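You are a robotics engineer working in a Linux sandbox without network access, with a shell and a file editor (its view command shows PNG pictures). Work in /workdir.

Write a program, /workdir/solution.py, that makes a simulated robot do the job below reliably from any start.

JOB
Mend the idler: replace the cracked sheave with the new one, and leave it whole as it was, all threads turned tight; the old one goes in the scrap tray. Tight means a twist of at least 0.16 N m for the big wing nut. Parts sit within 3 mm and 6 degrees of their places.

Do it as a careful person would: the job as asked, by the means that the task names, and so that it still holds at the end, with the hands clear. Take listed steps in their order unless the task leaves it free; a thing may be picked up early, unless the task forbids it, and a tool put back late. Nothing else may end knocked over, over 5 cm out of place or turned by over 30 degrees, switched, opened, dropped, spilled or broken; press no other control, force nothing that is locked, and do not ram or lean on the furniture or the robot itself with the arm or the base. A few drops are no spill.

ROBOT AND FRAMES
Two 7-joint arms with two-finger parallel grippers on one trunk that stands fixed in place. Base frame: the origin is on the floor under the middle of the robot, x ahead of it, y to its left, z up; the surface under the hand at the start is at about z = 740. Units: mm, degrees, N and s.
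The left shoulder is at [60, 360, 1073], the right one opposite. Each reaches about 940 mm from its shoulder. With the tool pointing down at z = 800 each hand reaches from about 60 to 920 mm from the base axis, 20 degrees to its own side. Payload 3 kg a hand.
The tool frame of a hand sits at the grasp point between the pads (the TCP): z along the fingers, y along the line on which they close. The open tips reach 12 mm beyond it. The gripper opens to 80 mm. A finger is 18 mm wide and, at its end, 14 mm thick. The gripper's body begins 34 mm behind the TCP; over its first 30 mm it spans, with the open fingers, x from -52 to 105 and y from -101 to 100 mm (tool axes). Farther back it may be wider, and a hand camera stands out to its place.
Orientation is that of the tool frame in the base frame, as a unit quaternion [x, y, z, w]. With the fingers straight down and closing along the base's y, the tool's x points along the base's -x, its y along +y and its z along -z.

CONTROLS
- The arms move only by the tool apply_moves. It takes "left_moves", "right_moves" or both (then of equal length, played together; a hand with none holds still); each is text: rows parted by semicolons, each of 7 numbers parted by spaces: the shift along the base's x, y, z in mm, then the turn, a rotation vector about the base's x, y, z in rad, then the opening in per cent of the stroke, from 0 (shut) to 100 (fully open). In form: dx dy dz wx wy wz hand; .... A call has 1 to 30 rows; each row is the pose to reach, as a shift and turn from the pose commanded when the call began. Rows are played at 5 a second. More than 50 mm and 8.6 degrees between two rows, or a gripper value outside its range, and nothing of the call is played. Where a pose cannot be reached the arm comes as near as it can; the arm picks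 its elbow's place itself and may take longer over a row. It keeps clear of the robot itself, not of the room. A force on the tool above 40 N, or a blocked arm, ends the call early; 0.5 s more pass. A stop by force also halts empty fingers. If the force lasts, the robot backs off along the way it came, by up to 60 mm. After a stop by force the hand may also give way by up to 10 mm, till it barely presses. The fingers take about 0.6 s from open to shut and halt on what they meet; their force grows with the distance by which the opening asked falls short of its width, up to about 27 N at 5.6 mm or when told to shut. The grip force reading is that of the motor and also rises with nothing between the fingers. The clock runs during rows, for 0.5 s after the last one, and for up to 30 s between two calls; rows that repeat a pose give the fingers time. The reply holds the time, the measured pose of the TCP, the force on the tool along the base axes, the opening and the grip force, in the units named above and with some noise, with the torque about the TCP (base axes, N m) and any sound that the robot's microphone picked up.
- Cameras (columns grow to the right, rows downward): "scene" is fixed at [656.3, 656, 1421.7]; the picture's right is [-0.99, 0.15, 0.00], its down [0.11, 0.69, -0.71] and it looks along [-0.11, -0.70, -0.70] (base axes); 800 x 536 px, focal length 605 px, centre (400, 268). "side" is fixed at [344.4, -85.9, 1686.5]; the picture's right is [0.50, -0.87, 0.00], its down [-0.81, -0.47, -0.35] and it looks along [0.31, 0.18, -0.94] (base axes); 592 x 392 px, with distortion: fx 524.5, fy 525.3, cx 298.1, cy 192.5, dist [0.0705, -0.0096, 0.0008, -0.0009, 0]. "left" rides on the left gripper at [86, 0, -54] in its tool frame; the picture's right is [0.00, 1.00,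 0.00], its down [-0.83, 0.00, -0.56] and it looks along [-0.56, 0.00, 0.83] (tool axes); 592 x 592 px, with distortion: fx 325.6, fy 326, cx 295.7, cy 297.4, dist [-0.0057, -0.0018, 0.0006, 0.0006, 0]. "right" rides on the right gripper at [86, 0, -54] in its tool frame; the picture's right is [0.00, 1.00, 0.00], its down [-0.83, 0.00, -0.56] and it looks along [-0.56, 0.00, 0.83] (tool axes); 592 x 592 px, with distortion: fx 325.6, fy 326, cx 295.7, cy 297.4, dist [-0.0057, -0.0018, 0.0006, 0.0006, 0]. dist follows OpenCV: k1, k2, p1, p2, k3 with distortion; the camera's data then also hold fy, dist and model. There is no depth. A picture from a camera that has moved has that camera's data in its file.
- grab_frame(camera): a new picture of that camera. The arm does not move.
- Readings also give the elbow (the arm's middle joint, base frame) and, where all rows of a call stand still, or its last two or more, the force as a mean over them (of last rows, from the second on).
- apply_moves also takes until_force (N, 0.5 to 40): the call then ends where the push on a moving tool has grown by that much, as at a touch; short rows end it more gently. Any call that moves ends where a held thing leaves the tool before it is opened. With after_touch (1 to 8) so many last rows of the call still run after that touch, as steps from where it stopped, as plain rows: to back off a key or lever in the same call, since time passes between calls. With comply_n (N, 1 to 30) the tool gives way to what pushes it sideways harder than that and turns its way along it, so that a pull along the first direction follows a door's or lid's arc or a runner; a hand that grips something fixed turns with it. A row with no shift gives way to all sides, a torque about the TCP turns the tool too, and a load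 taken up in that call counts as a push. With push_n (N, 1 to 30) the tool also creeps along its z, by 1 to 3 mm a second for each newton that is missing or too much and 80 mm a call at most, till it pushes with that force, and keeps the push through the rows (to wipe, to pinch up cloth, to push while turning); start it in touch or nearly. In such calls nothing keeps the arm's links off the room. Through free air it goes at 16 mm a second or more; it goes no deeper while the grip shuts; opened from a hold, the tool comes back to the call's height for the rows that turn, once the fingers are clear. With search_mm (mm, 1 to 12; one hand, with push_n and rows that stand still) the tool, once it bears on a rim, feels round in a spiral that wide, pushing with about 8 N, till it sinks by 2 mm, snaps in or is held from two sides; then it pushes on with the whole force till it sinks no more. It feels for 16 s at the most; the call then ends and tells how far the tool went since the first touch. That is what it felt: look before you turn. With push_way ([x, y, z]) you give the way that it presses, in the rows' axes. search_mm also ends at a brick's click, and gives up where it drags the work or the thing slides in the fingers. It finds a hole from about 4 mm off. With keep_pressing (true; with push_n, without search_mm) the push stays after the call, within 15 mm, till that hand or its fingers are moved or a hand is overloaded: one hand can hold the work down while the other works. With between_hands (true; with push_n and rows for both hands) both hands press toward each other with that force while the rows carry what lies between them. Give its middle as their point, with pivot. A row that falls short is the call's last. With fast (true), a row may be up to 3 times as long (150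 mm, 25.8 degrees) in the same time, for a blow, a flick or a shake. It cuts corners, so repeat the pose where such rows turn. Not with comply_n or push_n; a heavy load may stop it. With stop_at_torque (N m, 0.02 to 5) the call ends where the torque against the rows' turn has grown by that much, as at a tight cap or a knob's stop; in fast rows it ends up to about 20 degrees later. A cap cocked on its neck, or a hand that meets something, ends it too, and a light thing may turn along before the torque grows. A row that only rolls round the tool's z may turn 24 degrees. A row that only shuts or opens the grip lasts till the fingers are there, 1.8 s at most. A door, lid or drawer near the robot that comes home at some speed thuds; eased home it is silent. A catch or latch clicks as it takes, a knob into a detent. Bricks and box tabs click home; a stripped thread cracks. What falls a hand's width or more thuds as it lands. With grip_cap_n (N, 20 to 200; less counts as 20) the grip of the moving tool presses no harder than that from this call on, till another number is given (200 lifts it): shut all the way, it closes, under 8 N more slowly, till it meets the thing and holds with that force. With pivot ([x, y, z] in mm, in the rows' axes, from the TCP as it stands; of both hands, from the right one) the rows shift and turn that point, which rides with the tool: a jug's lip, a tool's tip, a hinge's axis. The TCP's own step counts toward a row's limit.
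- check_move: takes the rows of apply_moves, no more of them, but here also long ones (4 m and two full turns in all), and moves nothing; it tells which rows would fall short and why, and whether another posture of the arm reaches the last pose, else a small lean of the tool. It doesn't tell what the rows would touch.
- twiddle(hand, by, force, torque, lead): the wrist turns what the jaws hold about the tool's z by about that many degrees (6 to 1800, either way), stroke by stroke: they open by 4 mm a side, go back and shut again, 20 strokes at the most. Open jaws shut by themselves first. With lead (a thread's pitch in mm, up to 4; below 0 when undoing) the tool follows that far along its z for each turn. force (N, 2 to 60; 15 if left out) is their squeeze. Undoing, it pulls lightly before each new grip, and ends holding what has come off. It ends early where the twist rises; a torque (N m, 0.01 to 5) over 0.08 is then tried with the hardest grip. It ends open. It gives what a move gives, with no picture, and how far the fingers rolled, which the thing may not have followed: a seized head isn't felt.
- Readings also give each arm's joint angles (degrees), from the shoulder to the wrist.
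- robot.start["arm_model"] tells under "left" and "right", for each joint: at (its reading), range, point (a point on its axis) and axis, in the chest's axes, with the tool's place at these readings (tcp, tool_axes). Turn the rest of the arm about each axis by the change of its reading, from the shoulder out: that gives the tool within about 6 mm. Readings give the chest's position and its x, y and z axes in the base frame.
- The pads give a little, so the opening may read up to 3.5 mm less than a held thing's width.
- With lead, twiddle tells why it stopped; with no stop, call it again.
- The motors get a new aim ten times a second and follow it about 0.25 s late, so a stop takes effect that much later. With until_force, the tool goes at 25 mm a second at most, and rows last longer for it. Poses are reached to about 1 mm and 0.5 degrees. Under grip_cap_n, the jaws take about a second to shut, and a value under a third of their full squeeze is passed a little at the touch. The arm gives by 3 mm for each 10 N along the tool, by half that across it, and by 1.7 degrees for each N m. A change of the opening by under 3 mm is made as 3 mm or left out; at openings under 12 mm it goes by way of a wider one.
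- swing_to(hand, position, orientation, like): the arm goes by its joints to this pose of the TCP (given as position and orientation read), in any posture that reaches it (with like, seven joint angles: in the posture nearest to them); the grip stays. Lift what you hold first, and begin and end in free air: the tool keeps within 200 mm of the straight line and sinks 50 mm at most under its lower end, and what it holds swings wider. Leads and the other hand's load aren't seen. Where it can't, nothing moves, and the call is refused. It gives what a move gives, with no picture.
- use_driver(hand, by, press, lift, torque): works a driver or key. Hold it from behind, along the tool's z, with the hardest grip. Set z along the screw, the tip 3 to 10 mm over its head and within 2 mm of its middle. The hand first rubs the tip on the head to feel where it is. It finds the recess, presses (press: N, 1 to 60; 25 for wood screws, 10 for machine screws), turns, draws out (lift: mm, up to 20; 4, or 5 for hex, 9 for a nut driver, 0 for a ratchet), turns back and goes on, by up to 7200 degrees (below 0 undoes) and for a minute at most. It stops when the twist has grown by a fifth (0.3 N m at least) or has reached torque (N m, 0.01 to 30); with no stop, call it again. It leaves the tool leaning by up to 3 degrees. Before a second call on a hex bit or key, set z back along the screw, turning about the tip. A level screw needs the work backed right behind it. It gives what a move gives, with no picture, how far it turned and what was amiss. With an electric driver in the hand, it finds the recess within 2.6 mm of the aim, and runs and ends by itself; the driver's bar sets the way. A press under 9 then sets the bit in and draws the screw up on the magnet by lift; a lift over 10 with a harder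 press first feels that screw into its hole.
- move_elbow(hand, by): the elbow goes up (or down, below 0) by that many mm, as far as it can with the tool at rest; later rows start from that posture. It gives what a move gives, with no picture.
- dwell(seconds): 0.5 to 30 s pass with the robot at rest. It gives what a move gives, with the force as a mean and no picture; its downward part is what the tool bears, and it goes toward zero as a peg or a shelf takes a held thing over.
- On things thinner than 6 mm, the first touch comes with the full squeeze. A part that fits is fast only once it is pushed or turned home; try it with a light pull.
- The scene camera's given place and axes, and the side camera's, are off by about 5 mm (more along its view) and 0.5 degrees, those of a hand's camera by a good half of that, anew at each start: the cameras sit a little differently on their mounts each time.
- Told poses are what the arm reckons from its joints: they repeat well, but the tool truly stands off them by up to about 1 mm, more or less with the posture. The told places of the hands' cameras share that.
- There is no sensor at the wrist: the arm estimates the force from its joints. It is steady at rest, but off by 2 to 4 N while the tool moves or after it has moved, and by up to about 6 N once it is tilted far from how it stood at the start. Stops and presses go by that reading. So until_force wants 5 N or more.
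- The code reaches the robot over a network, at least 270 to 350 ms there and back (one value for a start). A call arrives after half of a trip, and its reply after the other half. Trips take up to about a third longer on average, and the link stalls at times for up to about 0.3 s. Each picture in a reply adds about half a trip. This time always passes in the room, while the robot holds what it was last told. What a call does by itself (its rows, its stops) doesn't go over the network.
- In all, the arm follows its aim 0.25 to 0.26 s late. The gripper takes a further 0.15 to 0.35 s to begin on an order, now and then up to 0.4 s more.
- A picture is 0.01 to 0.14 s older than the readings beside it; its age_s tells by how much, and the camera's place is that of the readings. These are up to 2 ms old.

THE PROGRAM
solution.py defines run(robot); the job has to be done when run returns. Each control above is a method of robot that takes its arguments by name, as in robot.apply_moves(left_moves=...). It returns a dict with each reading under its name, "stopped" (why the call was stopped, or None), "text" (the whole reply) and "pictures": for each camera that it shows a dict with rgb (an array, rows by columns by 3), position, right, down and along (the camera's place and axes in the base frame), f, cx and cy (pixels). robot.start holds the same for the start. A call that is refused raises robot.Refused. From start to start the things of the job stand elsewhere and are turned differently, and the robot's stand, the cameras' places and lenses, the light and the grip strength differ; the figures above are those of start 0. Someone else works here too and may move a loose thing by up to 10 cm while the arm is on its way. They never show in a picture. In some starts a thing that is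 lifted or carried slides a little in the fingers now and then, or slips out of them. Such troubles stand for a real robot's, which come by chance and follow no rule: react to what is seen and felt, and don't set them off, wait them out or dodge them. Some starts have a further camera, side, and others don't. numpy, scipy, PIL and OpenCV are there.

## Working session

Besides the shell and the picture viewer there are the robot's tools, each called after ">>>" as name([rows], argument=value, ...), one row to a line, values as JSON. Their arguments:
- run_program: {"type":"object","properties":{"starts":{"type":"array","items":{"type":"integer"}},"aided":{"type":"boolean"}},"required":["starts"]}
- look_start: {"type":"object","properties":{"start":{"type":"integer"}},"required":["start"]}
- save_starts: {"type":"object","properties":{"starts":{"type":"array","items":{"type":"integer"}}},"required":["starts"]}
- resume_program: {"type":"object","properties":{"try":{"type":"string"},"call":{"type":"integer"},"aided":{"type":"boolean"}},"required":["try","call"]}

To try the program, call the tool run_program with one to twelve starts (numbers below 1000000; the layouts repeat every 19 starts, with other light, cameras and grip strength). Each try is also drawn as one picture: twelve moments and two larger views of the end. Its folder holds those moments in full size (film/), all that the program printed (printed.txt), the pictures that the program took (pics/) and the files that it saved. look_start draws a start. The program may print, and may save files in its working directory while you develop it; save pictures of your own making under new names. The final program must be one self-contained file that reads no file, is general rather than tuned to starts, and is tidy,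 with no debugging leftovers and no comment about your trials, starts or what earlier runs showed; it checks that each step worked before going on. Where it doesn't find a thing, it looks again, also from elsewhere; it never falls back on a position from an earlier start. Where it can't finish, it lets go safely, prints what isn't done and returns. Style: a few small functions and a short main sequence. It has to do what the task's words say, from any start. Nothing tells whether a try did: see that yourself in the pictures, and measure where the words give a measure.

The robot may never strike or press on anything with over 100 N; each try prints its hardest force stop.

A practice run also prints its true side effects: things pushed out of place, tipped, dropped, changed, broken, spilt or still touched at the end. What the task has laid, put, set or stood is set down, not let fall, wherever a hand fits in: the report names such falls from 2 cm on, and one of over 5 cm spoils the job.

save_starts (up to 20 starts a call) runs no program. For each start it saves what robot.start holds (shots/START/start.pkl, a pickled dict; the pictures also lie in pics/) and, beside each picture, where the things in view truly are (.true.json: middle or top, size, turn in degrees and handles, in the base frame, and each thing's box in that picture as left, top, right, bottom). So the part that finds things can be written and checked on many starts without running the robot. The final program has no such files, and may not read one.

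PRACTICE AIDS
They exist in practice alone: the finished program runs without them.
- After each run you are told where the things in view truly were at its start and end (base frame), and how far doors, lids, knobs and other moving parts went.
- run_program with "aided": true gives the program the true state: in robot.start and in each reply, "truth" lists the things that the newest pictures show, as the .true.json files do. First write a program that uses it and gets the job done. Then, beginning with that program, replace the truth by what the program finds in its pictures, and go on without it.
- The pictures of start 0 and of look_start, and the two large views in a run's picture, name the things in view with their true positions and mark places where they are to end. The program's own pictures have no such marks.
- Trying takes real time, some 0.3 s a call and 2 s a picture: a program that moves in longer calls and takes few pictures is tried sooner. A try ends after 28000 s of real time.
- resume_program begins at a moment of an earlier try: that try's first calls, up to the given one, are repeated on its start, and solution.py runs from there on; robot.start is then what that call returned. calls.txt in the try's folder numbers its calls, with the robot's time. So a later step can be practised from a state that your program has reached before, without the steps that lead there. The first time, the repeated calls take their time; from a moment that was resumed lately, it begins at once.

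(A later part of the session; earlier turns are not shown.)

View /workdir/v/a.png

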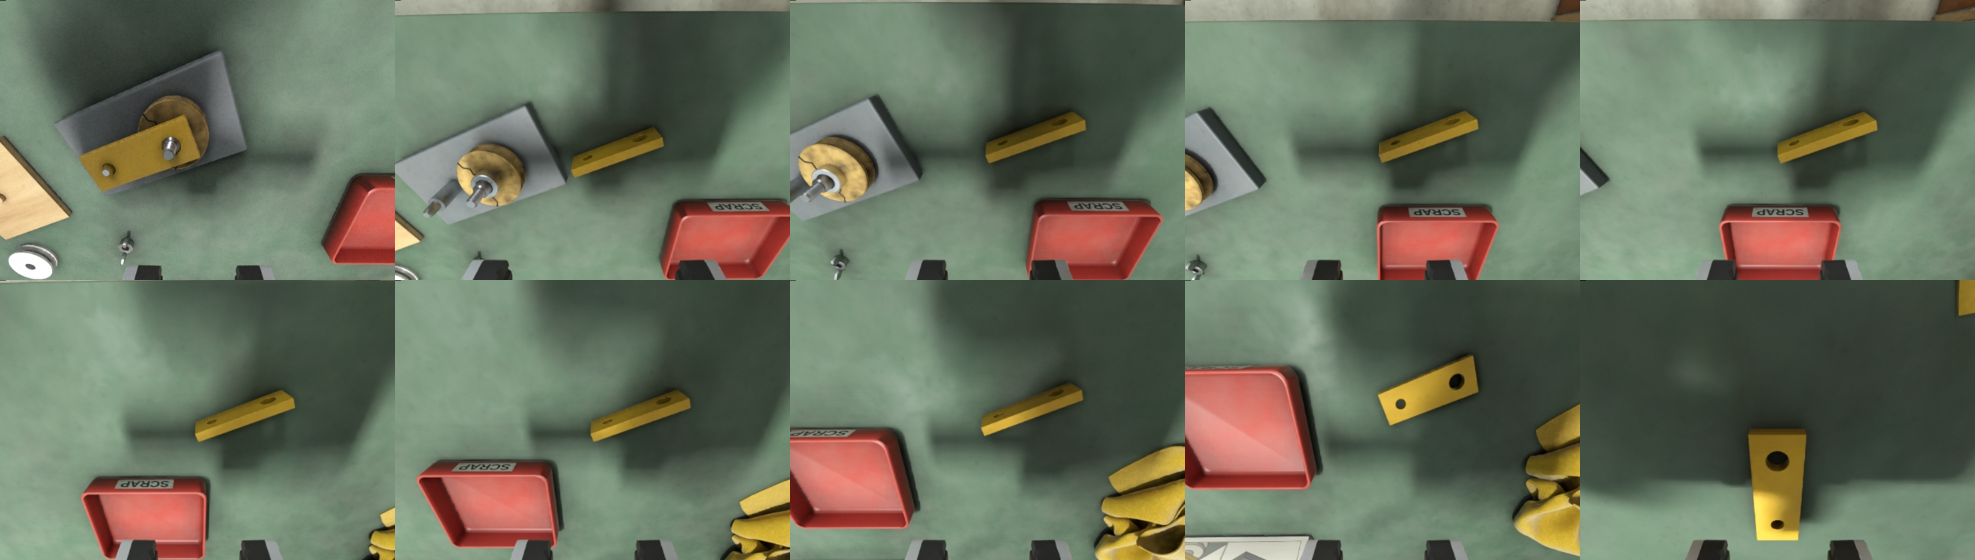

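```bash
cd /workdir; ls; ls dev; wc -l dev/p*.py; cat dev/p4_task.py
```

```text
base.py
dev
pics
runs
sheet.py
shots
solution.py
start0
v
F0.npy
b2sum.py
bench1.py
bench2.py
build.py
col.py
dbg.py
dims.py
dims2.py
draw.py
ed.py
fix0.npy
load.py
p1_vision.py
p2_motion.py
p3_bench.py
p4_task.py
rv.py
sum.py
t1.py
t10.py
t11.py
t12.py
t2.py
t3.py
t4.py
t5.py
t6.py
t7.py
t8.py
t9.py
vis.py
x1.py
x2.py
x3.py
x4.py
x5.py
x6.py
x7.py
x8.py
x9.py
  373 dev/p1_vision.py
  143 dev/p2_motion.py
  260 dev/p3_bench.py
  385 dev/p4_task.py
 1161 total


# ---------------------------------------------------------------- handling

def easiest(bench, arm, part, hands, opening, liked=0):
    """Of these hand poses, the one that best misses other things, near the yaw that is liked; and its intrusion."""
    points = bench.obstacles(part)
    points = points[norm(points - hands[0][:3, 3], axis=1) < 220]

    def cost(hand):
        stretch = max(arm.distance(apply(hand, (0, 0, 200))) - REACH, 0)
        return max(intrusion(hand, opening, points), -4) + stretch / 5 + abs(wrap(yaw_of(hand) - liked)) / 50

    hands = sorted((hand for hand in hands if arm.can_turn_to(yaw_of(hand))), key=cost)
    hand = next(filter(arm.reaches, hands[:8]), hands[0])
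    return hand, intrusion(hand, opening, points)


def grips(part, pose):
    """The hand poses that can hold a part: along its bore, or across it if it lies on its side."""
    if upright(pose):
        spins = {GUARD: (0, 180), NUT: (0, 25, -25, 180, 155, -155)}.get(part, np.arange(0, 360, 10) - yaw_of(pose))
        return [pose @ frame((part.middle[0], 0, part.grip), spin) for spin in spins]
    if part is NUT:  # by the tips of its wings, with the fingertips down on the table
        centre = (*apply(pose, (0, 0, 15))[:2], part.points(pose)[:, 2].min() + 8.5)
        return [frame(centre, heading(pose[:, 0]) + spin, -20) @ frame((3, 0, 5)) for spin in (90, -90)]
    return [frame(apply(pose, part.middle), heading(pose[:, 2]) + spin, -20) @ frame((-3, 0, 8)) for spin in (0, 180)]


def close_on(arm, grip, width):
    """Come down to a grip from just above it and shut the jaws; whether they found this width."""
    arm.go(grip @ up(24))
    gap = arm.lower(grip, 8)
    arm.go(0)
    return gap < 4 and abs(arm.width - width) < 3


def drag_clear(bench, arm, part):
    """Slide a hemmed-in part into the open under the shut fingertips; one on its edge topples on the way."""
    pose, middle, room = bench.poses[part], bench.middle(part), bench.room(part)

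    def worth(way):
        return room[cells_of(middle + np.outer(range(10, 101, 10), way))].mean() + 20 * abs(way @ pose[:3, 2])

    shift = 60 * max((frame(yaw=yaw)[:3, 0] for yaw in range(0, 360, 10)), key=worth)
    if bench.in_tray(part):
        shift = (bench.middle(TRAY) - middle) * (1, 1, 0)
    spins = [spin for spin in range(0, 360, 10) if part is not NUT or abs(wrap(spin, 180)) > 45]
    top = part.points(pose)[:, 2].max()
    hands = [frame((*middle[:2], top + 12), yaw_of(pose) + spin) for spin in spins]
    hand, depth = easiest(bench, arm, part, hands, 0)
    log('drag', part.name, show(hand), 'intrusion %.1f' % depth, 'shift', shift)  #DBG
    arm.go(0)
    arm.travel(up(15) @ hand)
    arm.lower(at_height(hand, middle[2] + 10), 5)
    arm.go(frame(shift) @ arm.pose, pace=5, push_n=5)
    arm.go(at_height(arm.pose, CLEAR))
    bench.poses[part] = frame(shift) @ pose


def pick(bench, arm, part, liked=0):
    """Grip a located part and lift it clear."""
    pose, fitted = bench.poses[part], part in bench.stack
    width = 44 if part is NUT and not upright(pose) else part.width
    if not upright(pose):
        liked = heading(-pose[:, 2])
    grip, depth = easiest(bench, arm, part, grips(part, pose), width + 18, liked)
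    log('grip', part.name, show(grip), 'intrusion %.1f' % depth)  #DBG
    if not fitted and (depth > 1 or bench.missed is part or part is GUARD and not upright(pose)):
        bench.missed = None
        drag_clear(bench, arm, part)
        raise Setback('the %s had to be drawn clear first' % part.name)
    arm.travel(grip @ up(45), width + 18)
    view, middle = bench.look(arm), bench.middle(part)
    score, seen = fit([view], part.edges, pose, (2, 2, 0, 0, 0, 3) if upright(pose) else (1,) * 6)
    log('pick', part.name, '%.2f' % score, show(seen), truth_of(part, seen))  #DBG
    if score < AS_EXPECTED:
        raise Setback('the %s is not where it was' % part.name)
    shift = frame(view.level_with(apply(seen, part.middle), middle[2]) - middle)
    if not close_on(arm, shift @ grip, width):
        bench.missed = part
        raise Setback('the jaws missed the %s' % part.name)
    lift(bench, arm, part, inv(arm.pose) @ shift @ pose)


def lift(bench, arm, part, held):
    arm.load, arm.held = part, held
    bench.fallen.discard(part)
    arm.go(at_height(arm.pose, CLEAR), pace=12 if part in bench.stack else 20)
    bench.stack = [other for other in bench.stack if other is not part]


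def set_down(bench, arm, place, yaws):
    """Stand the carried part on a place, as nearly upright as the hand can lean, and let go."""
    part, opening = arm.load, arm.width + 18
    lean = wrap(np.degrees(np.arctan2(arm.held[0, 2], arm.held[2, 2])), 360 if part is NUT else 180)
    if part is NUT and not -88 < lean < 50:
        lean -= np.sign(lean) * 83
    pitch = np.clip(-lean, -20, 45)
    hands = [part.lying(place, frame(yaw=yaw, pitch=pitch) @ frame(-arm.held[:3, 3]) @ arm.held) @ inv(arm.held)
             for yaw in yaws]
    goal, depth = easiest(bench, arm, part, hands, opening, yaws[0])
    log('set down', part.name, show(goal), 'intrusion %.1f' % depth)  #DBG
    arm.travel(up(25) @ goal)
    if arm.lower(up(-3 if upright(goal @ arm.held) else -1) @ goal) > 17:
        raise Setback('something lies where the %s was to go' % part.name)
    bench.poses[part] = goal @ arm.held
    arm.release(opening)


def park(bench, arm, yaws=(0, 40, -40), arms=()):
    """Set the carried part down on the bare table, within reach of this arm or of all the arms given."""
    part, arms = arm.load, arms or [arm]
    if upright(arm.held):
        set_down(bench, arm, bench.free_spot(part, arms, 75, bench.middle(FOOT)), yaws)
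        return
    backward = part is NUT and arm.held[0, 2] > 0  # then it is turned about, to be gripped from its other side
    yaws = arm.sign * np.array([-120, -105, -135] if backward else [30, 0, 60])
    set_down(bench, arm, bench.free_spot(part, arms, 115, (600, 150 * arm.sign)), yaws)
    arm.straighten()


def insert(bench, arm):
    """Bring the carried part down the stud and let go."""
    part = arm.load
    if part.period:
        yaw = arm.sweep[1] if part is NUT else wrap(yaw_of(bench.poses[FOOT]) - yaw_of(arm.held))
    else:
        hands = [frame(bench.stud, yaw) @ up(part.seat + part.grip) for yaw in range(-90, 91, 10)]
        yaw = yaw_of(easiest(bench, arm, part, hands, part.width + 18)[0])
    if not arm.can_turn_to(yaw):
        park(bench, arm, [np.clip(yaw, *arm.sweep)])
        return
    view = bench.look_at(arm, bench.stud, yaw)
    place_idler(bench, [view])
    for again in (False, True):
        check_load(arm, arm.look() if again else view)
        spin = yaw_of(bench.poses[FOOT]) if part is GUARD else yaw + yaw_of(arm.held)
        axis = frame(bench.stud, spin) @ inv(arm.held)
        arm.go(up(82) @ axis)
    feel_home(arm, axis[2, 3] + (68 if part is NUT else part.seat))
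    arm.load, bench.poses[part] = None, arm.pose @ arm.held
    if part is NUT:
        start_thread(arm)
    arm.release(part.width + 18)


def feel_home(arm, home):
    """Lower a part over the stud till the hand is at this height; where it catches, feel round for the way."""
    for _ in range(4):
        if arm.lower(at_height(arm.pose, home - 2)) < 5:
            return
        arm.go(arm.pose, arm.pose, push_n=8, search_mm=2.5)
    raise Setback('the %s does not go on to the stud' % arm.load.name)


# ---------------------------------------------------------------- the wing nut

PITCH = 1.25
NUT_OPENING = 54
TWIST = 0.4  # N m: well over the 0.16 that counts as tight, and under what turns the loose foot


def screwed(pose, yaw):
    """The hand pose that follows the thread to another yaw."""
    return frame(pose[:3, 3] + [0, 0, PITCH * (yaw - yaw_of(pose)) / 360], yaw)


def regrip(arm, yaw):
    """Let go of the nut, swing to a yaw and grip it again."""
    back = frame(arm.pose[:3, 3], yaw)
    arm.go(NUT_OPENING, back, back, 0, twist=22.5)
    if abs(arm.width - NUT.width) > 3:
        raise Setback('the jaws missed the wing nut')


def thread_holds(arm):
    """Try the gripped nut with a light pull."""
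    start, level = arm.pose, arm.measured[2, 3]
    arm.go(up(3.5) @ start, 0, pace=2)
    rise = arm.measured[2, 3] - level
    arm.go(start)
    return rise < 1.8


def grip_nut(bench):
    """Grip the nut where it sits on the stud; returns the arm."""
    arm, pose = bench.busy, bench.poses[NUT]
    grip = frame((*bench.stud[:2], pose[2, 3] + NUT.grip), arm.swept(yaw_of(pose)))
    arm.travel(grip @ up(40), NUT_OPENING)
    place_idler(bench, [bench.look(arm)])
    if not close_on(arm, frame((*bench.stud[:2], grip[2, 3]), yaw_of(grip)), NUT.width):
        raise Setback('the jaws missed the wing nut')
    return arm


def unscrew(bench):
    locate(bench, NUT)
    if NUT not in bench.stack:
        return True
    arm = grip_nut(bench)
    top = TABLE + 68.5 + NUT.grip
    for _ in range(22):
        goal = screwed(arm.pose, arm.sweep[1])
        arm.go(at_height(goal, min(goal[2, 3], top)), twist=22.5)
        if arm.pose[2, 3] > top - 2.2 and not thread_holds(arm):
            lift(bench, arm, NUT, up(-NUT.grip))
            park(bench, arm)
            return True
        regrip(arm, arm.sweep[0])
    raise Setback('the wing nut does not come off')


def start_thread(arm):
    """Turn the nut, pressing lightly, until the thread has caught it."""
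    for _ in range(4):
        arm.go(up(-0.9) @ screwed(arm.pose, arm.sweep[0]), twist=22.5)
        arm.go(up(0.9) @ arm.pose)
        if thread_holds(arm):
            return
        regrip(arm, arm.sweep[1])


def twist_borne(arm):
    """Let go of the nut and tell what twist it bore: the reading's error stays the same while the arm rests."""
    loaded = arm.torque
    arm.go(30, 30)
    log('TWIST', loaded, arm.torque)  #DBG
    return loaded - arm.torque


def twist_home(arm, lowest):
    """Turn the gripped nut slowly until it resists, then by small steps until it is tight; returns the twist."""
    end, steps = arm.sweep[0], 0
    while arm.pose[2, 3] > lowest:
        yaw = yaw_of(arm.pose)
        if yaw < end + 2:
            regrip(arm, yaw + 180)
        elif steps:
            arm.go(0, screwed(arm.pose, yaw - 2), 0, 0)
            steps = 6 if arm.torque > 0.12 else steps - 1
            twist = twist_borne(arm) if arm.torque > TWIST - 0.1 else 0
            if twist > TWIST:
                return twist
        elif not arm.go(screwed(arm.pose, end), twist=2, stop_at_torque=0.3):
            steps = 6
    raise Setback('the wing nut does not tighten')


def tighten(bench):
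    """Run the nut down by quick strokes, twist it home and see that it is seated."""
    if not put_on(bench, NUT):
        return False
    arm = grip_nut(bench)
    home = TABLE + NUT.seat + NUT.grip
    while arm.pose[2, 3] > home + 2 and arm.go(screwed(arm.pose, arm.sweep[0]), twist=22.5, stop_at_torque=0.45):
        regrip(arm, arm.sweep[1])
    print('The wing nut bears a twist of %.2f N m.' % twist_home(arm, home - 2.5))
    arm.release(NUT_OPENING)
    locate(bench, NUT)
    return seated(bench, NUT)


# ---------------------------------------------------------------- the steps

def seated(bench, part):
    pose = inv(bench.poses[FOOT]) @ bench.poses[part]
    return part in bench.stack and abs(pose[2, 3] - part.seat) < 2.5 and (part is not GUARD or abs(yaw_of(pose)) < 4)


def get_bearings(bench):
    find(bench, TRAY)
    find(bench, FOOT)
    return True


def take_off(bench, part):
    """Get a part off the idler and on to the table."""
    if part not in bench.stack and part not in bench.fallen:
        return True
    locate(bench, part)
    arm = bench.busy
    yaw = arm.swept(yaw_of(bench.poses[FOOT])) if part is GUARD else 0
    pick(bench, arm, part, yaw)
    park(bench, arm, [yaw])
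    return True


def scrap(bench):
    """Put the cracked sheave in the tray, by way of the table if no arm reaches both."""
    find(bench, TRAY)
    tray = bench.poses[TRAY]
    locate(bench, OLD, tray[:3, 3])
    if bench.in_tray(OLD) and OLD not in bench.fallen:
        return True
    arm = bench.busy
    pick(bench, arm, OLD)
    if arm.distance(tray[:3, 3]) > REACH + 20 or not upright(arm.held):
        park(bench, arm, arms=bench.arms)
        return False
    yaw = arm.swept(yaw_of(tray) + 90)
    score, tray = fit([bench.look_at(arm, tray[:3, 3], yaw)], TRAY.edges, tray, (3, 3, 0, 0, 0, 3))
    log('tray', '%.2f' % score)  #DBG
    if score < SURE[TRAY]:
        raise Setback('the scrap tray is not where it was')
    set_down(bench, arm, arm.within_reach(tray @ up(4))[:3, 3], [yaw])
    return False


def put_on(bench, part):
    """Fit a part, by way of the table if it has to be stood up or no arm reaches both it and the stud."""
    locate(bench, part, bench.stud)
    if part not in bench.fallen and (seated(bench, part) or part is NUT and part in bench.stack):
        return True
    arm, foot_yaw = bench.busy, yaw_of(bench.poses[FOOT])
    pick(bench, arm, part, arm.swept(foot_yaw) - foot_yaw + yaw_of(bench.poses[part]) if part is GUARD else 0)
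    if arm.distance(bench.stud) > REACH:
        park(bench, arm, arms=bench.arms)
    elif not upright(arm.held):
        park(bench, arm)
    else:
        insert(bench, arm)
    return False


def let_go(bench):
    """Free the working hand: set down what it carries, or note where that fell."""
    arm = bench.busy
    if arm.load:
        with suppress(Setback):
            arm.go(at_height(arm.pose, CLEAR), 0, pace=12)
    if arm.load and arm.width > 3:
        bench.stack = [other for other in bench.stack if other is not arm.load]
        bench.look(arm)
        park(bench, arm)
        return
    if arm.load:
        bench.poses[arm.load] = arm.load.lying((*arm.pose[:2, 3], TABLE), frame())
        bench.fallen.add(arm.load)
    arm.release(max(arm.width + 18, arm.opening, 40))


def achieve(bench, what, step, *arguments):
    """Repeat a step until it finds its goal reached, freeing the hand after each setback."""
    set_back = False
    for _ in range(40):
        log('==', what)  #DBG
        try:
            if set_back:
                let_go(bench)
                set_back = False
            if step(bench, *arguments):
                return
        except (Setback, bench.robot.Refused) as setback:
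            print('%s: %s; trying again' % (what, setback))
            log('SETBACK', setback)  #DBG
            set_back = True
    raise Stuck('it took too many attempts to ' + what)


def stand_back(bench):
    if bench.busy.load or bench.busy.pose[2, 3] < CLEAR - 3:
        let_go(bench)
    bench.busy.withdraw()
    return True


def run(robot):
    bench = Bench(robot)
    steps = [('find the tray and the idler', get_bearings)]
    steps += [('set up the %s camera' % arm.side, calibrate, arm) for arm in bench.arms]
    steps += [('unscrew the wing nut', unscrew)]
    steps += [('take off the ' + part.name, take_off, part) for part in (NUT, GUARD, SPACER)]
    steps += [('scrap the cracked sheave', scrap)]
    steps += [('fit the ' + part.name, put_on, part) for part in (NEW, SPACER, GUARD, NUT)]
    steps += [('tighten the wing nut', tighten), ('check the scrap tray', scrap), ('stand back', stand_back)]
    try:
        while steps:
            achieve(bench, *steps[0])
            steps.pop(0)
        print('The idler is mended.')
    except Stuck as trouble:
        print('Stopped, as %s. Not done: %s.' % (trouble, ', '.join(step[0] for step in steps)))
        with suppress(Stuck):
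            achieve(bench, 'stand back', stand_back)
```

```bash
cd /workdir; cat dev/p3_bench.py; cat dev/p2_motion.py
```

```text
# ---------------------------------------------------------------- the bench

def cells_of(points):
    """The rows and the columns of GRID under points."""
    return tuple(np.clip(np.int32((points[..., :2] - GRID[0, 0]) / CELL), 0, np.array(GRID.shape[:2]) - 1).T)


def clearance(cells):
    """For each cell of GRID, the distance to the nearest of these cells."""
    return cv2.distanceTransform(np.uint8(~cells), cv2.DIST_L2, 5) * CELL


class Bench:
    """What is known of the table: where it is bare, where the leaflet stands and where the parts are."""

    def __init__(self, robot):
        self.robot, self.arms = robot, (Arm(robot, 'left'), Arm(robot, 'right'))
        self.busy = None
        self.bare = np.zeros(GRID.shape[:2], bool)
        self.area = self.leaflet = None
        self.poses = {}
        self.stack = [OLD, SPACER, GUARD, NUT]  # what is on the stud
        self.fallen = set()  # the parts that fell and have not been set down since
        self.missed = None  # the part that the last grip failed to take

    @property
    def stud(self):
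        return self.poses[FOOT][:3, 3]

    def middle(self, part):
        return apply(self.poses[part], part.middle)

    def in_tray(self, part):
        return (abs(apply(inv(self.poses[TRAY]), self.middle(part))) < (62, 52, 35)).all()

    def could_lie_at(self, point):
        """Whether a loose part could show at a point: over the table, and not in or under a piece of the idler."""
        local = apply(inv(self.poses[FOOT]), point)
        tops = {FOOT: 19, **{part: part.seat + part.edges[:, 0, 2].max() for part in self.stack}}
        buried = any(local[2] < top and (part.edges[:, 0, :2].min(0) + 2 < local[:2]).all()
                     and (local[:2] < part.edges[:, 0, :2].max(0) - 2).all() for part, top in tops.items())
        return self.area[cells_of(point)] and not buried

    def edges(self, part):
        return assembly([p for p in self.stack if p not in (SPACER, NUT)]) if part is FOOT else part.edges

    def take(self, arm):
        """Make this the working arm, with the other one out of its way."""
        if self.busy not in (None, arm):
            self.busy.withdraw()
        self.busy = arm
        return arm

    def arm_for(self, *points):
        """The arm that reaches all the points best, or else the one nearest to the first."""
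        arm = min(self.arms, key=lambda arm: arm.distance(points).max())
        if arm.distance(points).max() > REACH:
            arm = min(self.arms, key=lambda arm: arm.distance(points[0]))
        return self.take(arm)

    def look(self, arm):
        view = arm.look()
        tint, shown = view.plan(view.tint, 0)
        self.bare[shown] = (norm(tint, axis=2) < 0.11)[shown]
        return view

    def look_at(self, arm, point, yaw=0, aside=0, height=CLEAR):
        """A picture of a point from nearly straight above."""
        pose = arm.within_reach(frame((*point[:2], height), yaw) @ frame((25, aside, 0)))
        while intrusion(pose, 80, self.leaflet) > -12:
            pose = frame((-5, 0, 0)) @ pose
        arm.travel(pose)
        return self.look(arm)

    def survey(self, x=560, y=230):
        """Pictures of the whole table; the first ones also map it."""
        views, bare = [], np.zeros_like(self.bare)
        for arm in sorted(self.arms, key=lambda arm: arm is not self.busy):
            self.take(arm).travel(frame((x, y * arm.sign, 1040)), 80)
            views.append(self.look(arm))
            bare |= self.bare & views[-1].plan(views[-1].light, 0)[1]
        self.bare |= bare
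        if self.area is None:
            self.area = cv2.morphologyEx(np.uint8(~bare), cv2.MORPH_OPEN, np.ones((51, 101))) == 0
            back = np.array([GRID[column, k][-1] for k, column in enumerate(self.area.T)
                             if k % 5 == 0 and (column & bare[:, k]).any()])
            self.leaflet = np.array([(x + 0.45 * h, y, TABLE + h) for x, y in back[back[:, 0] > 750]
                                     for h in range(0, 290, 10)])
        return views

    def footprint(self, part):
        """The cells of GRID under a part."""
        hull = cv2.convexHull(np.int32(np.column_stack(cells_of(part.points(self.poses[part]))[::-1])))
        return cv2.fillConvexPoly(np.zeros(self.bare.shape, np.uint8), hull, 1) > 0

    def clutter(self, part):
        """The cells of GRID taken by anything other than this part."""
        taken = ~self.bare & (clearance(self.footprint(part)) > 16)
        return np.any([taken] + [self.footprint(other) for other in self.poses if other is not part], axis=0)

    def obstacles(self, part):
        """Points on everything that the hand has to miss when it handles a part."""
        ground = np.dstack([GRID, TABLE + np.where(self.clutter(part), 10, -4)])[::2, ::2][self.area[::2, ::2]]
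        posts = [(x + dx, dy, z) for x, top in ((0, 76), (50, 66)) for z in range(top, 18, -6)
                 for dx, dy in circle(5)[::4] if x or part not in self.stack]
        others = [other.points(pose) for other, pose in self.poses.items() if other is not part]
        return np.vstack([ground, apply(self.poses[FOOT], posts), self.leaflet, *others])

    def room(self, part):
        """For each cell of GRID, how far it is from other things and from the table's edge."""
        return clearance(cv2.medianBlur(np.uint8(self.clutter(part) | ~self.area), 3) > 0)

    def free_spot(self, part, arms, wanted, near):
        """A bare place that these arms reach, with as much as it can of the room wanted, and near a point."""
        room = self.room(part)
        usable = (room > 45) & (norm(GRID - self.middle(FOOT)[:2], axis=2) > 155)
        usable &= GRID[..., 0] < self.leaflet[:, 0].min() - 100
        for arm in arms:
            usable &= arm.distance(GRID) < REACH - 10
        if not usable.any():
            raise Stuck('there is no free place on the table')
        worth = np.minimum(room, wanted) - 0.15 * norm(GRID - near[:2], axis=2)
        return np.r_[GRID[usable][worth[usable].argmax()], TABLE]


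# ---------------------------------------------------------------- finding things

SURE = {FOOT: 0.42, TRAY: 0.6, OLD: 0.55, NEW: 0.55, SPACER: 0.55, GUARD: 0.55, NUT: 0.37}  # scores in a search
AS_EXPECTED = 0.26  # the score that confirms a thing where it should be


def hints(bench, part):
    """Places to look for a part: where it was, then what overviews from several places show."""
    if part in bench.poses:
        yield bench.middle(part)
    for x, y in ((560, 230), (640, 130), (500, 330)):
        seen = [guesses(view, part, bench.edges(part), point, (0,))[0]
                for view in bench.survey(x, y) for point in view.sightings(part, bench.area)[:6]]
        if part in (NUT, SPACER):  # too small to know by shape from afar, so what lies by itself comes first
            seen = [(score + bench.bare[cells_of(apply(pose, part.middle)[:2] + circle(35))].mean() / 2, pose)
                    for score, pose in seen]
        tried = []
        for score, pose in ranked(seen):
            if score > 0 and len(tried) < 3 and all(norm(apply(pose, part.middle) - old) > 40 for old in tried):
                tried.append(apply(pose, part.middle))
                log('  hint', part.name, '%.2f' % score, show(pose))  #DBG
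                yield tried[-1]


def find(bench, part, *goal):
    """Find a part by two close pictures, taken by the arm that suits it and its goal. Returns the pictures."""
    big = part in (FOOT, TRAY)
    searches = [((-5, 0, 5), False)] if big else [((0, 16), False), ((0, 17, 42, 58), True)]
    for hint in hints(bench, part):
        arm = bench.arm_for(hint, *goal)
        views = [bench.look_at(arm, hint, aside=side, height=890) for side in (-40, 40)]
        near = bench.area & (norm(GRID - hint[:2], axis=2) < 130)
        points = [hint] + views[0].sightings(part, near)[:1 if big else 3 if part.size > 30 else 6]
        for levels, leaning in searches:
            results = recognise(views, part, bench.edges(part), points, levels, leaning)
            log('find', part.name, '%.2f' % results[0][0], show(results[0][1]), truth_of(part, results[0][1]), 'leaning' * leaning)  #DBG
            for score, pose in results:
                if score > SURE[part] and (big or bench.could_lie_at(apply(pose, part.middle))):
                    bench.poses[part] = part.settled(pose)
                    return views
    raise Stuck('the %s cannot be found' % part.name)


def place_idler(bench, views):
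    """Measure the foot, which stands flat on the table, and with it all that is fitted."""
    start = frame((*bench.stud[:2], TABLE), yaw_of(bench.poses[FOOT]))
    score, pose = fit(views, bench.edges(FOOT), start, (3, 3, 0, 0, 0, 3))
    log('idler', '%.2f' % score, show(pose), truth_of(FOOT, pose))  #DBG
    if score < AS_EXPECTED:
        raise Setback('the idler is not where it was')
    for part in bench.stack:
        if part in bench.poses:
            bench.poses[part] = pose @ inv(bench.poses[FOOT]) @ bench.poses[part]
    bench.poses[FOOT] = pose


def align(views, yaws, edges, pose):
    """Correct the camera in views from several yaws; returns the score and the pose of the thing they show.

    The camera's offset turns with the hand, so the thing seems to circle its true place.
    """
    seen = [fit([view], edges, view.slide(edges, pose, 22)[1], (4, 4, 2, 0, 0, 2), reaches=(10, 6, 4, 2))[1]
            for view in views]
    slope = np.vstack([np.c_[np.eye(3, 2), -frame(yaw=yaw)[:3, :3]] for yaw in yaws])
    x, y, *offset = np.linalg.lstsq(slope, np.ravel([pose[:3, 3] - (0, 0, TABLE) for pose in seen]), rcond=None)[0]
    for view, yaw in zip(views, yaws):
        view.pose = frame(apply(frame(yaw=yaw), offset)) @ view.pose
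    return fit(views, edges, frame((x, y, TABLE), yaw_of(pose)), (3, 3, 0, 0, 0, 3),
               camera_play=(2.5, 2.5, 5, 0.2, 0.2, 0.2), reaches=(9, 6, 4, 2.5, 1.5, 1.5))


def calibrate(bench, arm):
    """Learn how the arm's camera truly sits by viewing the idler from all round."""
    view = bench.look_at(bench.take(arm), bench.stud, height=900)
    near = bench.area & (norm(GRID - bench.stud[:2], axis=2) < 130)
    edges, points = bench.edges(FOOT), [bench.middle(FOOT)] + view.sightings(FOOT, near)[:1]
    tries = ranked(guess for point in points for guess in guesses(view, FOOT, edges, point, (-5, 0, 5)))[:8]
    score, pose = ranked(fit([view], edges, pose, (5, 5, 5, 0, 0, 5), reaches=(10, 6, 4, 2)) for _, pose in tries)[0]
    log('calibrate', arm.side, '%.2f' % score, show(pose))  #DBG
    if score > SURE[FOOT]:
        yaws = arm.sign * np.array([0, 70, -50, -110])
        views = [view] + [bench.look_at(arm, pose[:3, 3], yaw) for yaw in yaws[1:]]
        score, pose = align(views, yaws, edges, pose)
        log('aligned', [round(view.score(edges, pose), 2) for view in views], show(pose), truth_of(FOOT, pose))  #DBG
    if score <= SURE[FOOT]:
        find(bench, FOOT)
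        raise Setback('the idler is not where it was')
    bench.poses[FOOT], arm.correction = pose, inv(view.told) @ view.pose
    log('correction', arm.side, arm.correction[:3, 3], Rotation.from_matrix(arm.correction[:3, :3]).as_rotvec(degrees=True))  #DBG
    return True


def on_stud(bench, views, part):
    """The score and the pose of a part on the stud, at whatever height."""
    play, results = (0.5, 0.5, 1, 2, 2, 5 if part.period else 0), []
    for z in np.arange(part.seat, 70, 2):
        poses = [bench.poses[FOOT] @ frame((0, 0, z), yaw) for yaw in range(0, part.period or 1, 6)]
        pose = max(poses, key=lambda pose: sum(view.slide(part.edges, pose, 0.5)[0] for view in views))
        score, pose = fit(views, part.edges, pose, play, reaches=(4, 2.5, 1.5))
        results.append((score if z == part.seat or part is NUT else score - 0.2, pose))
    return ranked(results)[0]


def locate(bench, part, *goal):
    """Find a part, on the stud or loose, and make the arm that suits it the working one."""
    if part in bench.stack or part in bench.poses and norm((bench.middle(part) - bench.stud)[:2]) < 60:
        views = find(bench, FOOT, *goal)
        place_idler(bench, views)
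        score, pose = on_stud(bench, views, part)
        log('on stud', part.name, '%.2f' % score, show(inv(bench.poses[FOOT]) @ pose))  #DBG
        if score > AS_EXPECTED:
            bench.poses[part] = pose
            bench.stack += [] if part in bench.stack else [part]
            return
        bench.poses.setdefault(part, pose)
        bench.stack = [other for other in bench.stack if other is not part]
    find(bench, part, *goal)


def check_load(arm, view):
    """Measure anew how the carried part lies in the hand, as it may have slid."""
    part, spin = arm.load, 3 if arm.load.period else 0
    score, pose = fit([view], part.edges, arm.pose @ arm.held, (1, 0.5, 0.3, 0.7, 0.7, spin))
    slid = ranked(view.slide(part.edges, arm.pose @ frame((0, 0, z), pitch=pitch) @ arm.held, 6)
                  for z in range(-10, 5, 2) for pitch in range(-30, 31, 10))[:4]
    other = ranked(fit([view], part.edges, guess, (3, 3, 3, 6, 6, spin)) for _, guess in slid)[0]
    log('in hand', part.name, '%.2f' % score, show(inv(arm.pose) @ pose), '| free %.2f' % other[0], show(inv(arm.pose) @ other[1]), '| was', show(arm.held), truth_of(part, pose))  #DBG
    if other[0] > score + 0.05:
        score, pose = other
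    if score > AS_EXPECTED:
        arm.held = inv(arm.pose) @ pose
    if score <= AS_EXPECTED or tilt_of(arm.held) > 12:
        raise Setback('the %s has turned in the fingers' % part.name)


# ---------------------------------------------------------------- the arms

CLEAR = 862.0  # TCP height at which a carried part passes over everything
REACH = 775.0  # from the shoulder, level
HAND_TO_TOOL = frame(pitch=180)
CAMERA_IN_HAND = frame((-86, 0, 54), pitch=180 - 34.2) @ frame(yaw=90)


def turn_between(start, end):
    """The rotation vector from one hand pose to another that keeps within the wrist's range."""
    turn = Rotation.from_matrix(end[:3, :3] @ start[:3, :3].T).as_rotvec(degrees=True)
    swing = yaw_of(end) - yaw_of(start)
    return turn * (1 - 360 / norm(turn)) if abs(swing) > 90 and turn[2] * swing < 0 else turn


def path(start, end, pace, twist):
    """Poses from start to end, at most `pace` mm and `twist` degrees apart."""
    shift, turn = (end - start)[:3, 3], turn_between(start, end)
    count = int(max(norm(shift) / pace, norm(turn) / twist) + 0.999) or 1
    parts = np.arange(1, count + 1) / count
    return [frame(start[:3, 3] + part * shift) @ nudge(np.r_[0, 0, 0, part * turn]) @ frame(-start[:3, 3]) @ start
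            for part in parts]


def at_height(pose, z):
    return up(z - pose[2, 3]) @ pose


class Arm:
    def __init__(self, robot, side):
        self.robot, self.side = robot, side
        self.sign = 1 if side == 'left' else -1
        self.shoulder = np.array([60, 360 * self.sign])
        self.sweep = np.array([-90, 90]) - 20 * self.sign  # yaws for work on the stud
        self.yaws = np.array([-115, 115]) - 35 * self.sign  # yaws the wrist can take
        self.correction = np.eye(4)
        self.read(robot.start)
        self.pose, self.opening = self.measured, 80
        self.load = self.held = None  # the part being carried, and its pose in the hand

    def read(self, reply):
        self.measured = frame(reply[self.side + '_position'])
        self.measured[:3, :3] = Rotation.from_quat(reply[self.side + '_orientation']).as_matrix()
        self.measured = self.measured @ HAND_TO_TOOL
        self.width = reply[self.side + '_gripper_width']
        self.torque = reply[self.side + '_moment'][2]
        self.force = reply[self.side + '_contact_force']  #DBG

    def moves(self, rows):
        """The robot's argument for rows of a hand pose and a jaw opening."""
        numbers = [(*(pose - self.pose)[:3, 3], *np.radians(turn_between(self.pose, pose)), opening / 0.8)
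                   for pose, opening in rows]
        return {self.side + '_moves': ';'.join(' '.join('%.5f' % value for value in row) for row in numbers)}

    def reaches(self, pose):
        rows = [(at_height(pose, CLEAR), self.opening), (pose, self.opening)]
        return 'fall short' not in self.robot.check_move(**self.moves(rows))['text']

    def go(self, *stops, pace=40, twist=8, **limits):
        """Pass through hand poses and jaw openings. Returns False if one of the limits ended the move."""
        rows, pose = [], self.pose
        for stop in stops:
            if np.isscalar(stop):
                self.opening, stop = min(stop, 80), pose
            rows += [(step, self.opening) for step in path(pose, stop, pace, twist)]
            pose = stop
        for first in range(0, len(rows), 30):
            batch = rows[first:first + 30]
            reply = self.robot.apply_moves(**self.moves(batch), **limits)
            self.read(reply)
            self.pose = batch[-1][0]
            log('  go', self.side[0], 't%.0f' % reply['time_s'], show(self.pose), '->', show(self.measured), 'w', self.width, 'E', np.int32(reply[self.side + '_elbow']), 'F', self.force, 'Mz', self.torque, limits or '', reply['stopped'] or '', *extras(reply))  #DBG
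            short = norm((self.measured - self.pose)[:3, 3]) > 7 or norm(turn_between(self.pose, self.measured)) > 6
            if short or reply['stopped'] or 'push_n' in limits:
                self.pose = self.measured
            if self.load and (self.width < 3 or 'left the tool' in str(reply['stopped'])):
                raise Setback('the %s slipped' % self.load.name)
            if reply['stopped']:
                if not limits:
                    raise Setback(reply['stopped'])
                return False
            if short and 'push_n' not in limits:
                raise Setback('the %s hand fell short' % self.side)
        return True

    def travel(self, goal, *then, height=CLEAR):
        """Rise clear of things, cross to above the goal, and come down to it."""
        start, cruise = self.pose, max(height, min(self.pose[2, 3], goal[2, 3]))
        rise = [frame((*start[:2, 3], cruise), yaw_of(start))] if start[2, 3] < cruise - 3 else []
        cross = [at_height(goal, cruise)] if goal[2, 3] < cruise - 3 else []
        self.go(*rise, *cross, goal, *then)

    def lower(self, goal, force=6):
        """Feel the way to a pose; returns how far above it the hand stopped."""
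        self.go(goal, pace=3, until_force=force)
        return self.pose[2, 3] - goal[2, 3]

    def release(self, opening):
        """Open the jaws, then rise clear."""
        self.load = None
        self.go(opening, self.pose, at_height(self.pose, max(self.pose[2, 3], CLEAR)))

    def look(self):
        reply = self.robot.grab_frame(camera=self.side)
        view = View(reply['pictures'][self.side], self.correction, self.width)
        self.pose = view.told @ inv(CAMERA_IN_HAND)
        note_picture(self, reply, view)  #DBG
        return view

    def distance(self, points):
        return norm(np.asarray(points)[..., :2] - self.shoulder, axis=-1)

    def within_reach(self, pose):
        offset = pose[:2, 3] - self.shoulder
        return frame((*(offset * min(REACH / norm(offset) - 1, 0)), 0)) @ pose

    def can_turn_to(self, yaw):
        return self.yaws[0] <= yaw <= self.yaws[1]

    def swept(self, yaw):
        """Of a yaw and its opposite, the one that lies in the sweep."""
        return self.sweep.mean() + wrap(yaw - self.sweep.mean(), 180)

    def straighten(self):
        """Stand the hand upright and raise the elbow, which wanders sideways while the hand leans."""
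        self.go(frame(self.pose[:3, 3]))
        with suppress(self.robot.Refused):
            self.read(self.robot.move_elbow(hand=self.side, by=150))

    def withdraw(self):
        self.travel(frame((480, 430 * self.sign, 1040)), 80)


def intrusion(hand, opening, points):
    """How deep the worst of the points lies in the hand and its camera; below zero, the gap to them."""
    local = apply(inv(hand), points)
    local[:, 1] = abs(local[:, 1])
    half = opening / 2
    boxes = np.array([[(-9, half, -12), (9, half + 15, 99)], [(-11, half, 8), (11, half + 26, 99)],
                      [(-26, -1e3, 34), (26, 101, 200)], [(-105, -1e3, 37), (52, 30, 200)]])
    return np.minimum(local - boxes[:, :1], boxes[:, 1:] - local).min(2).max()
```

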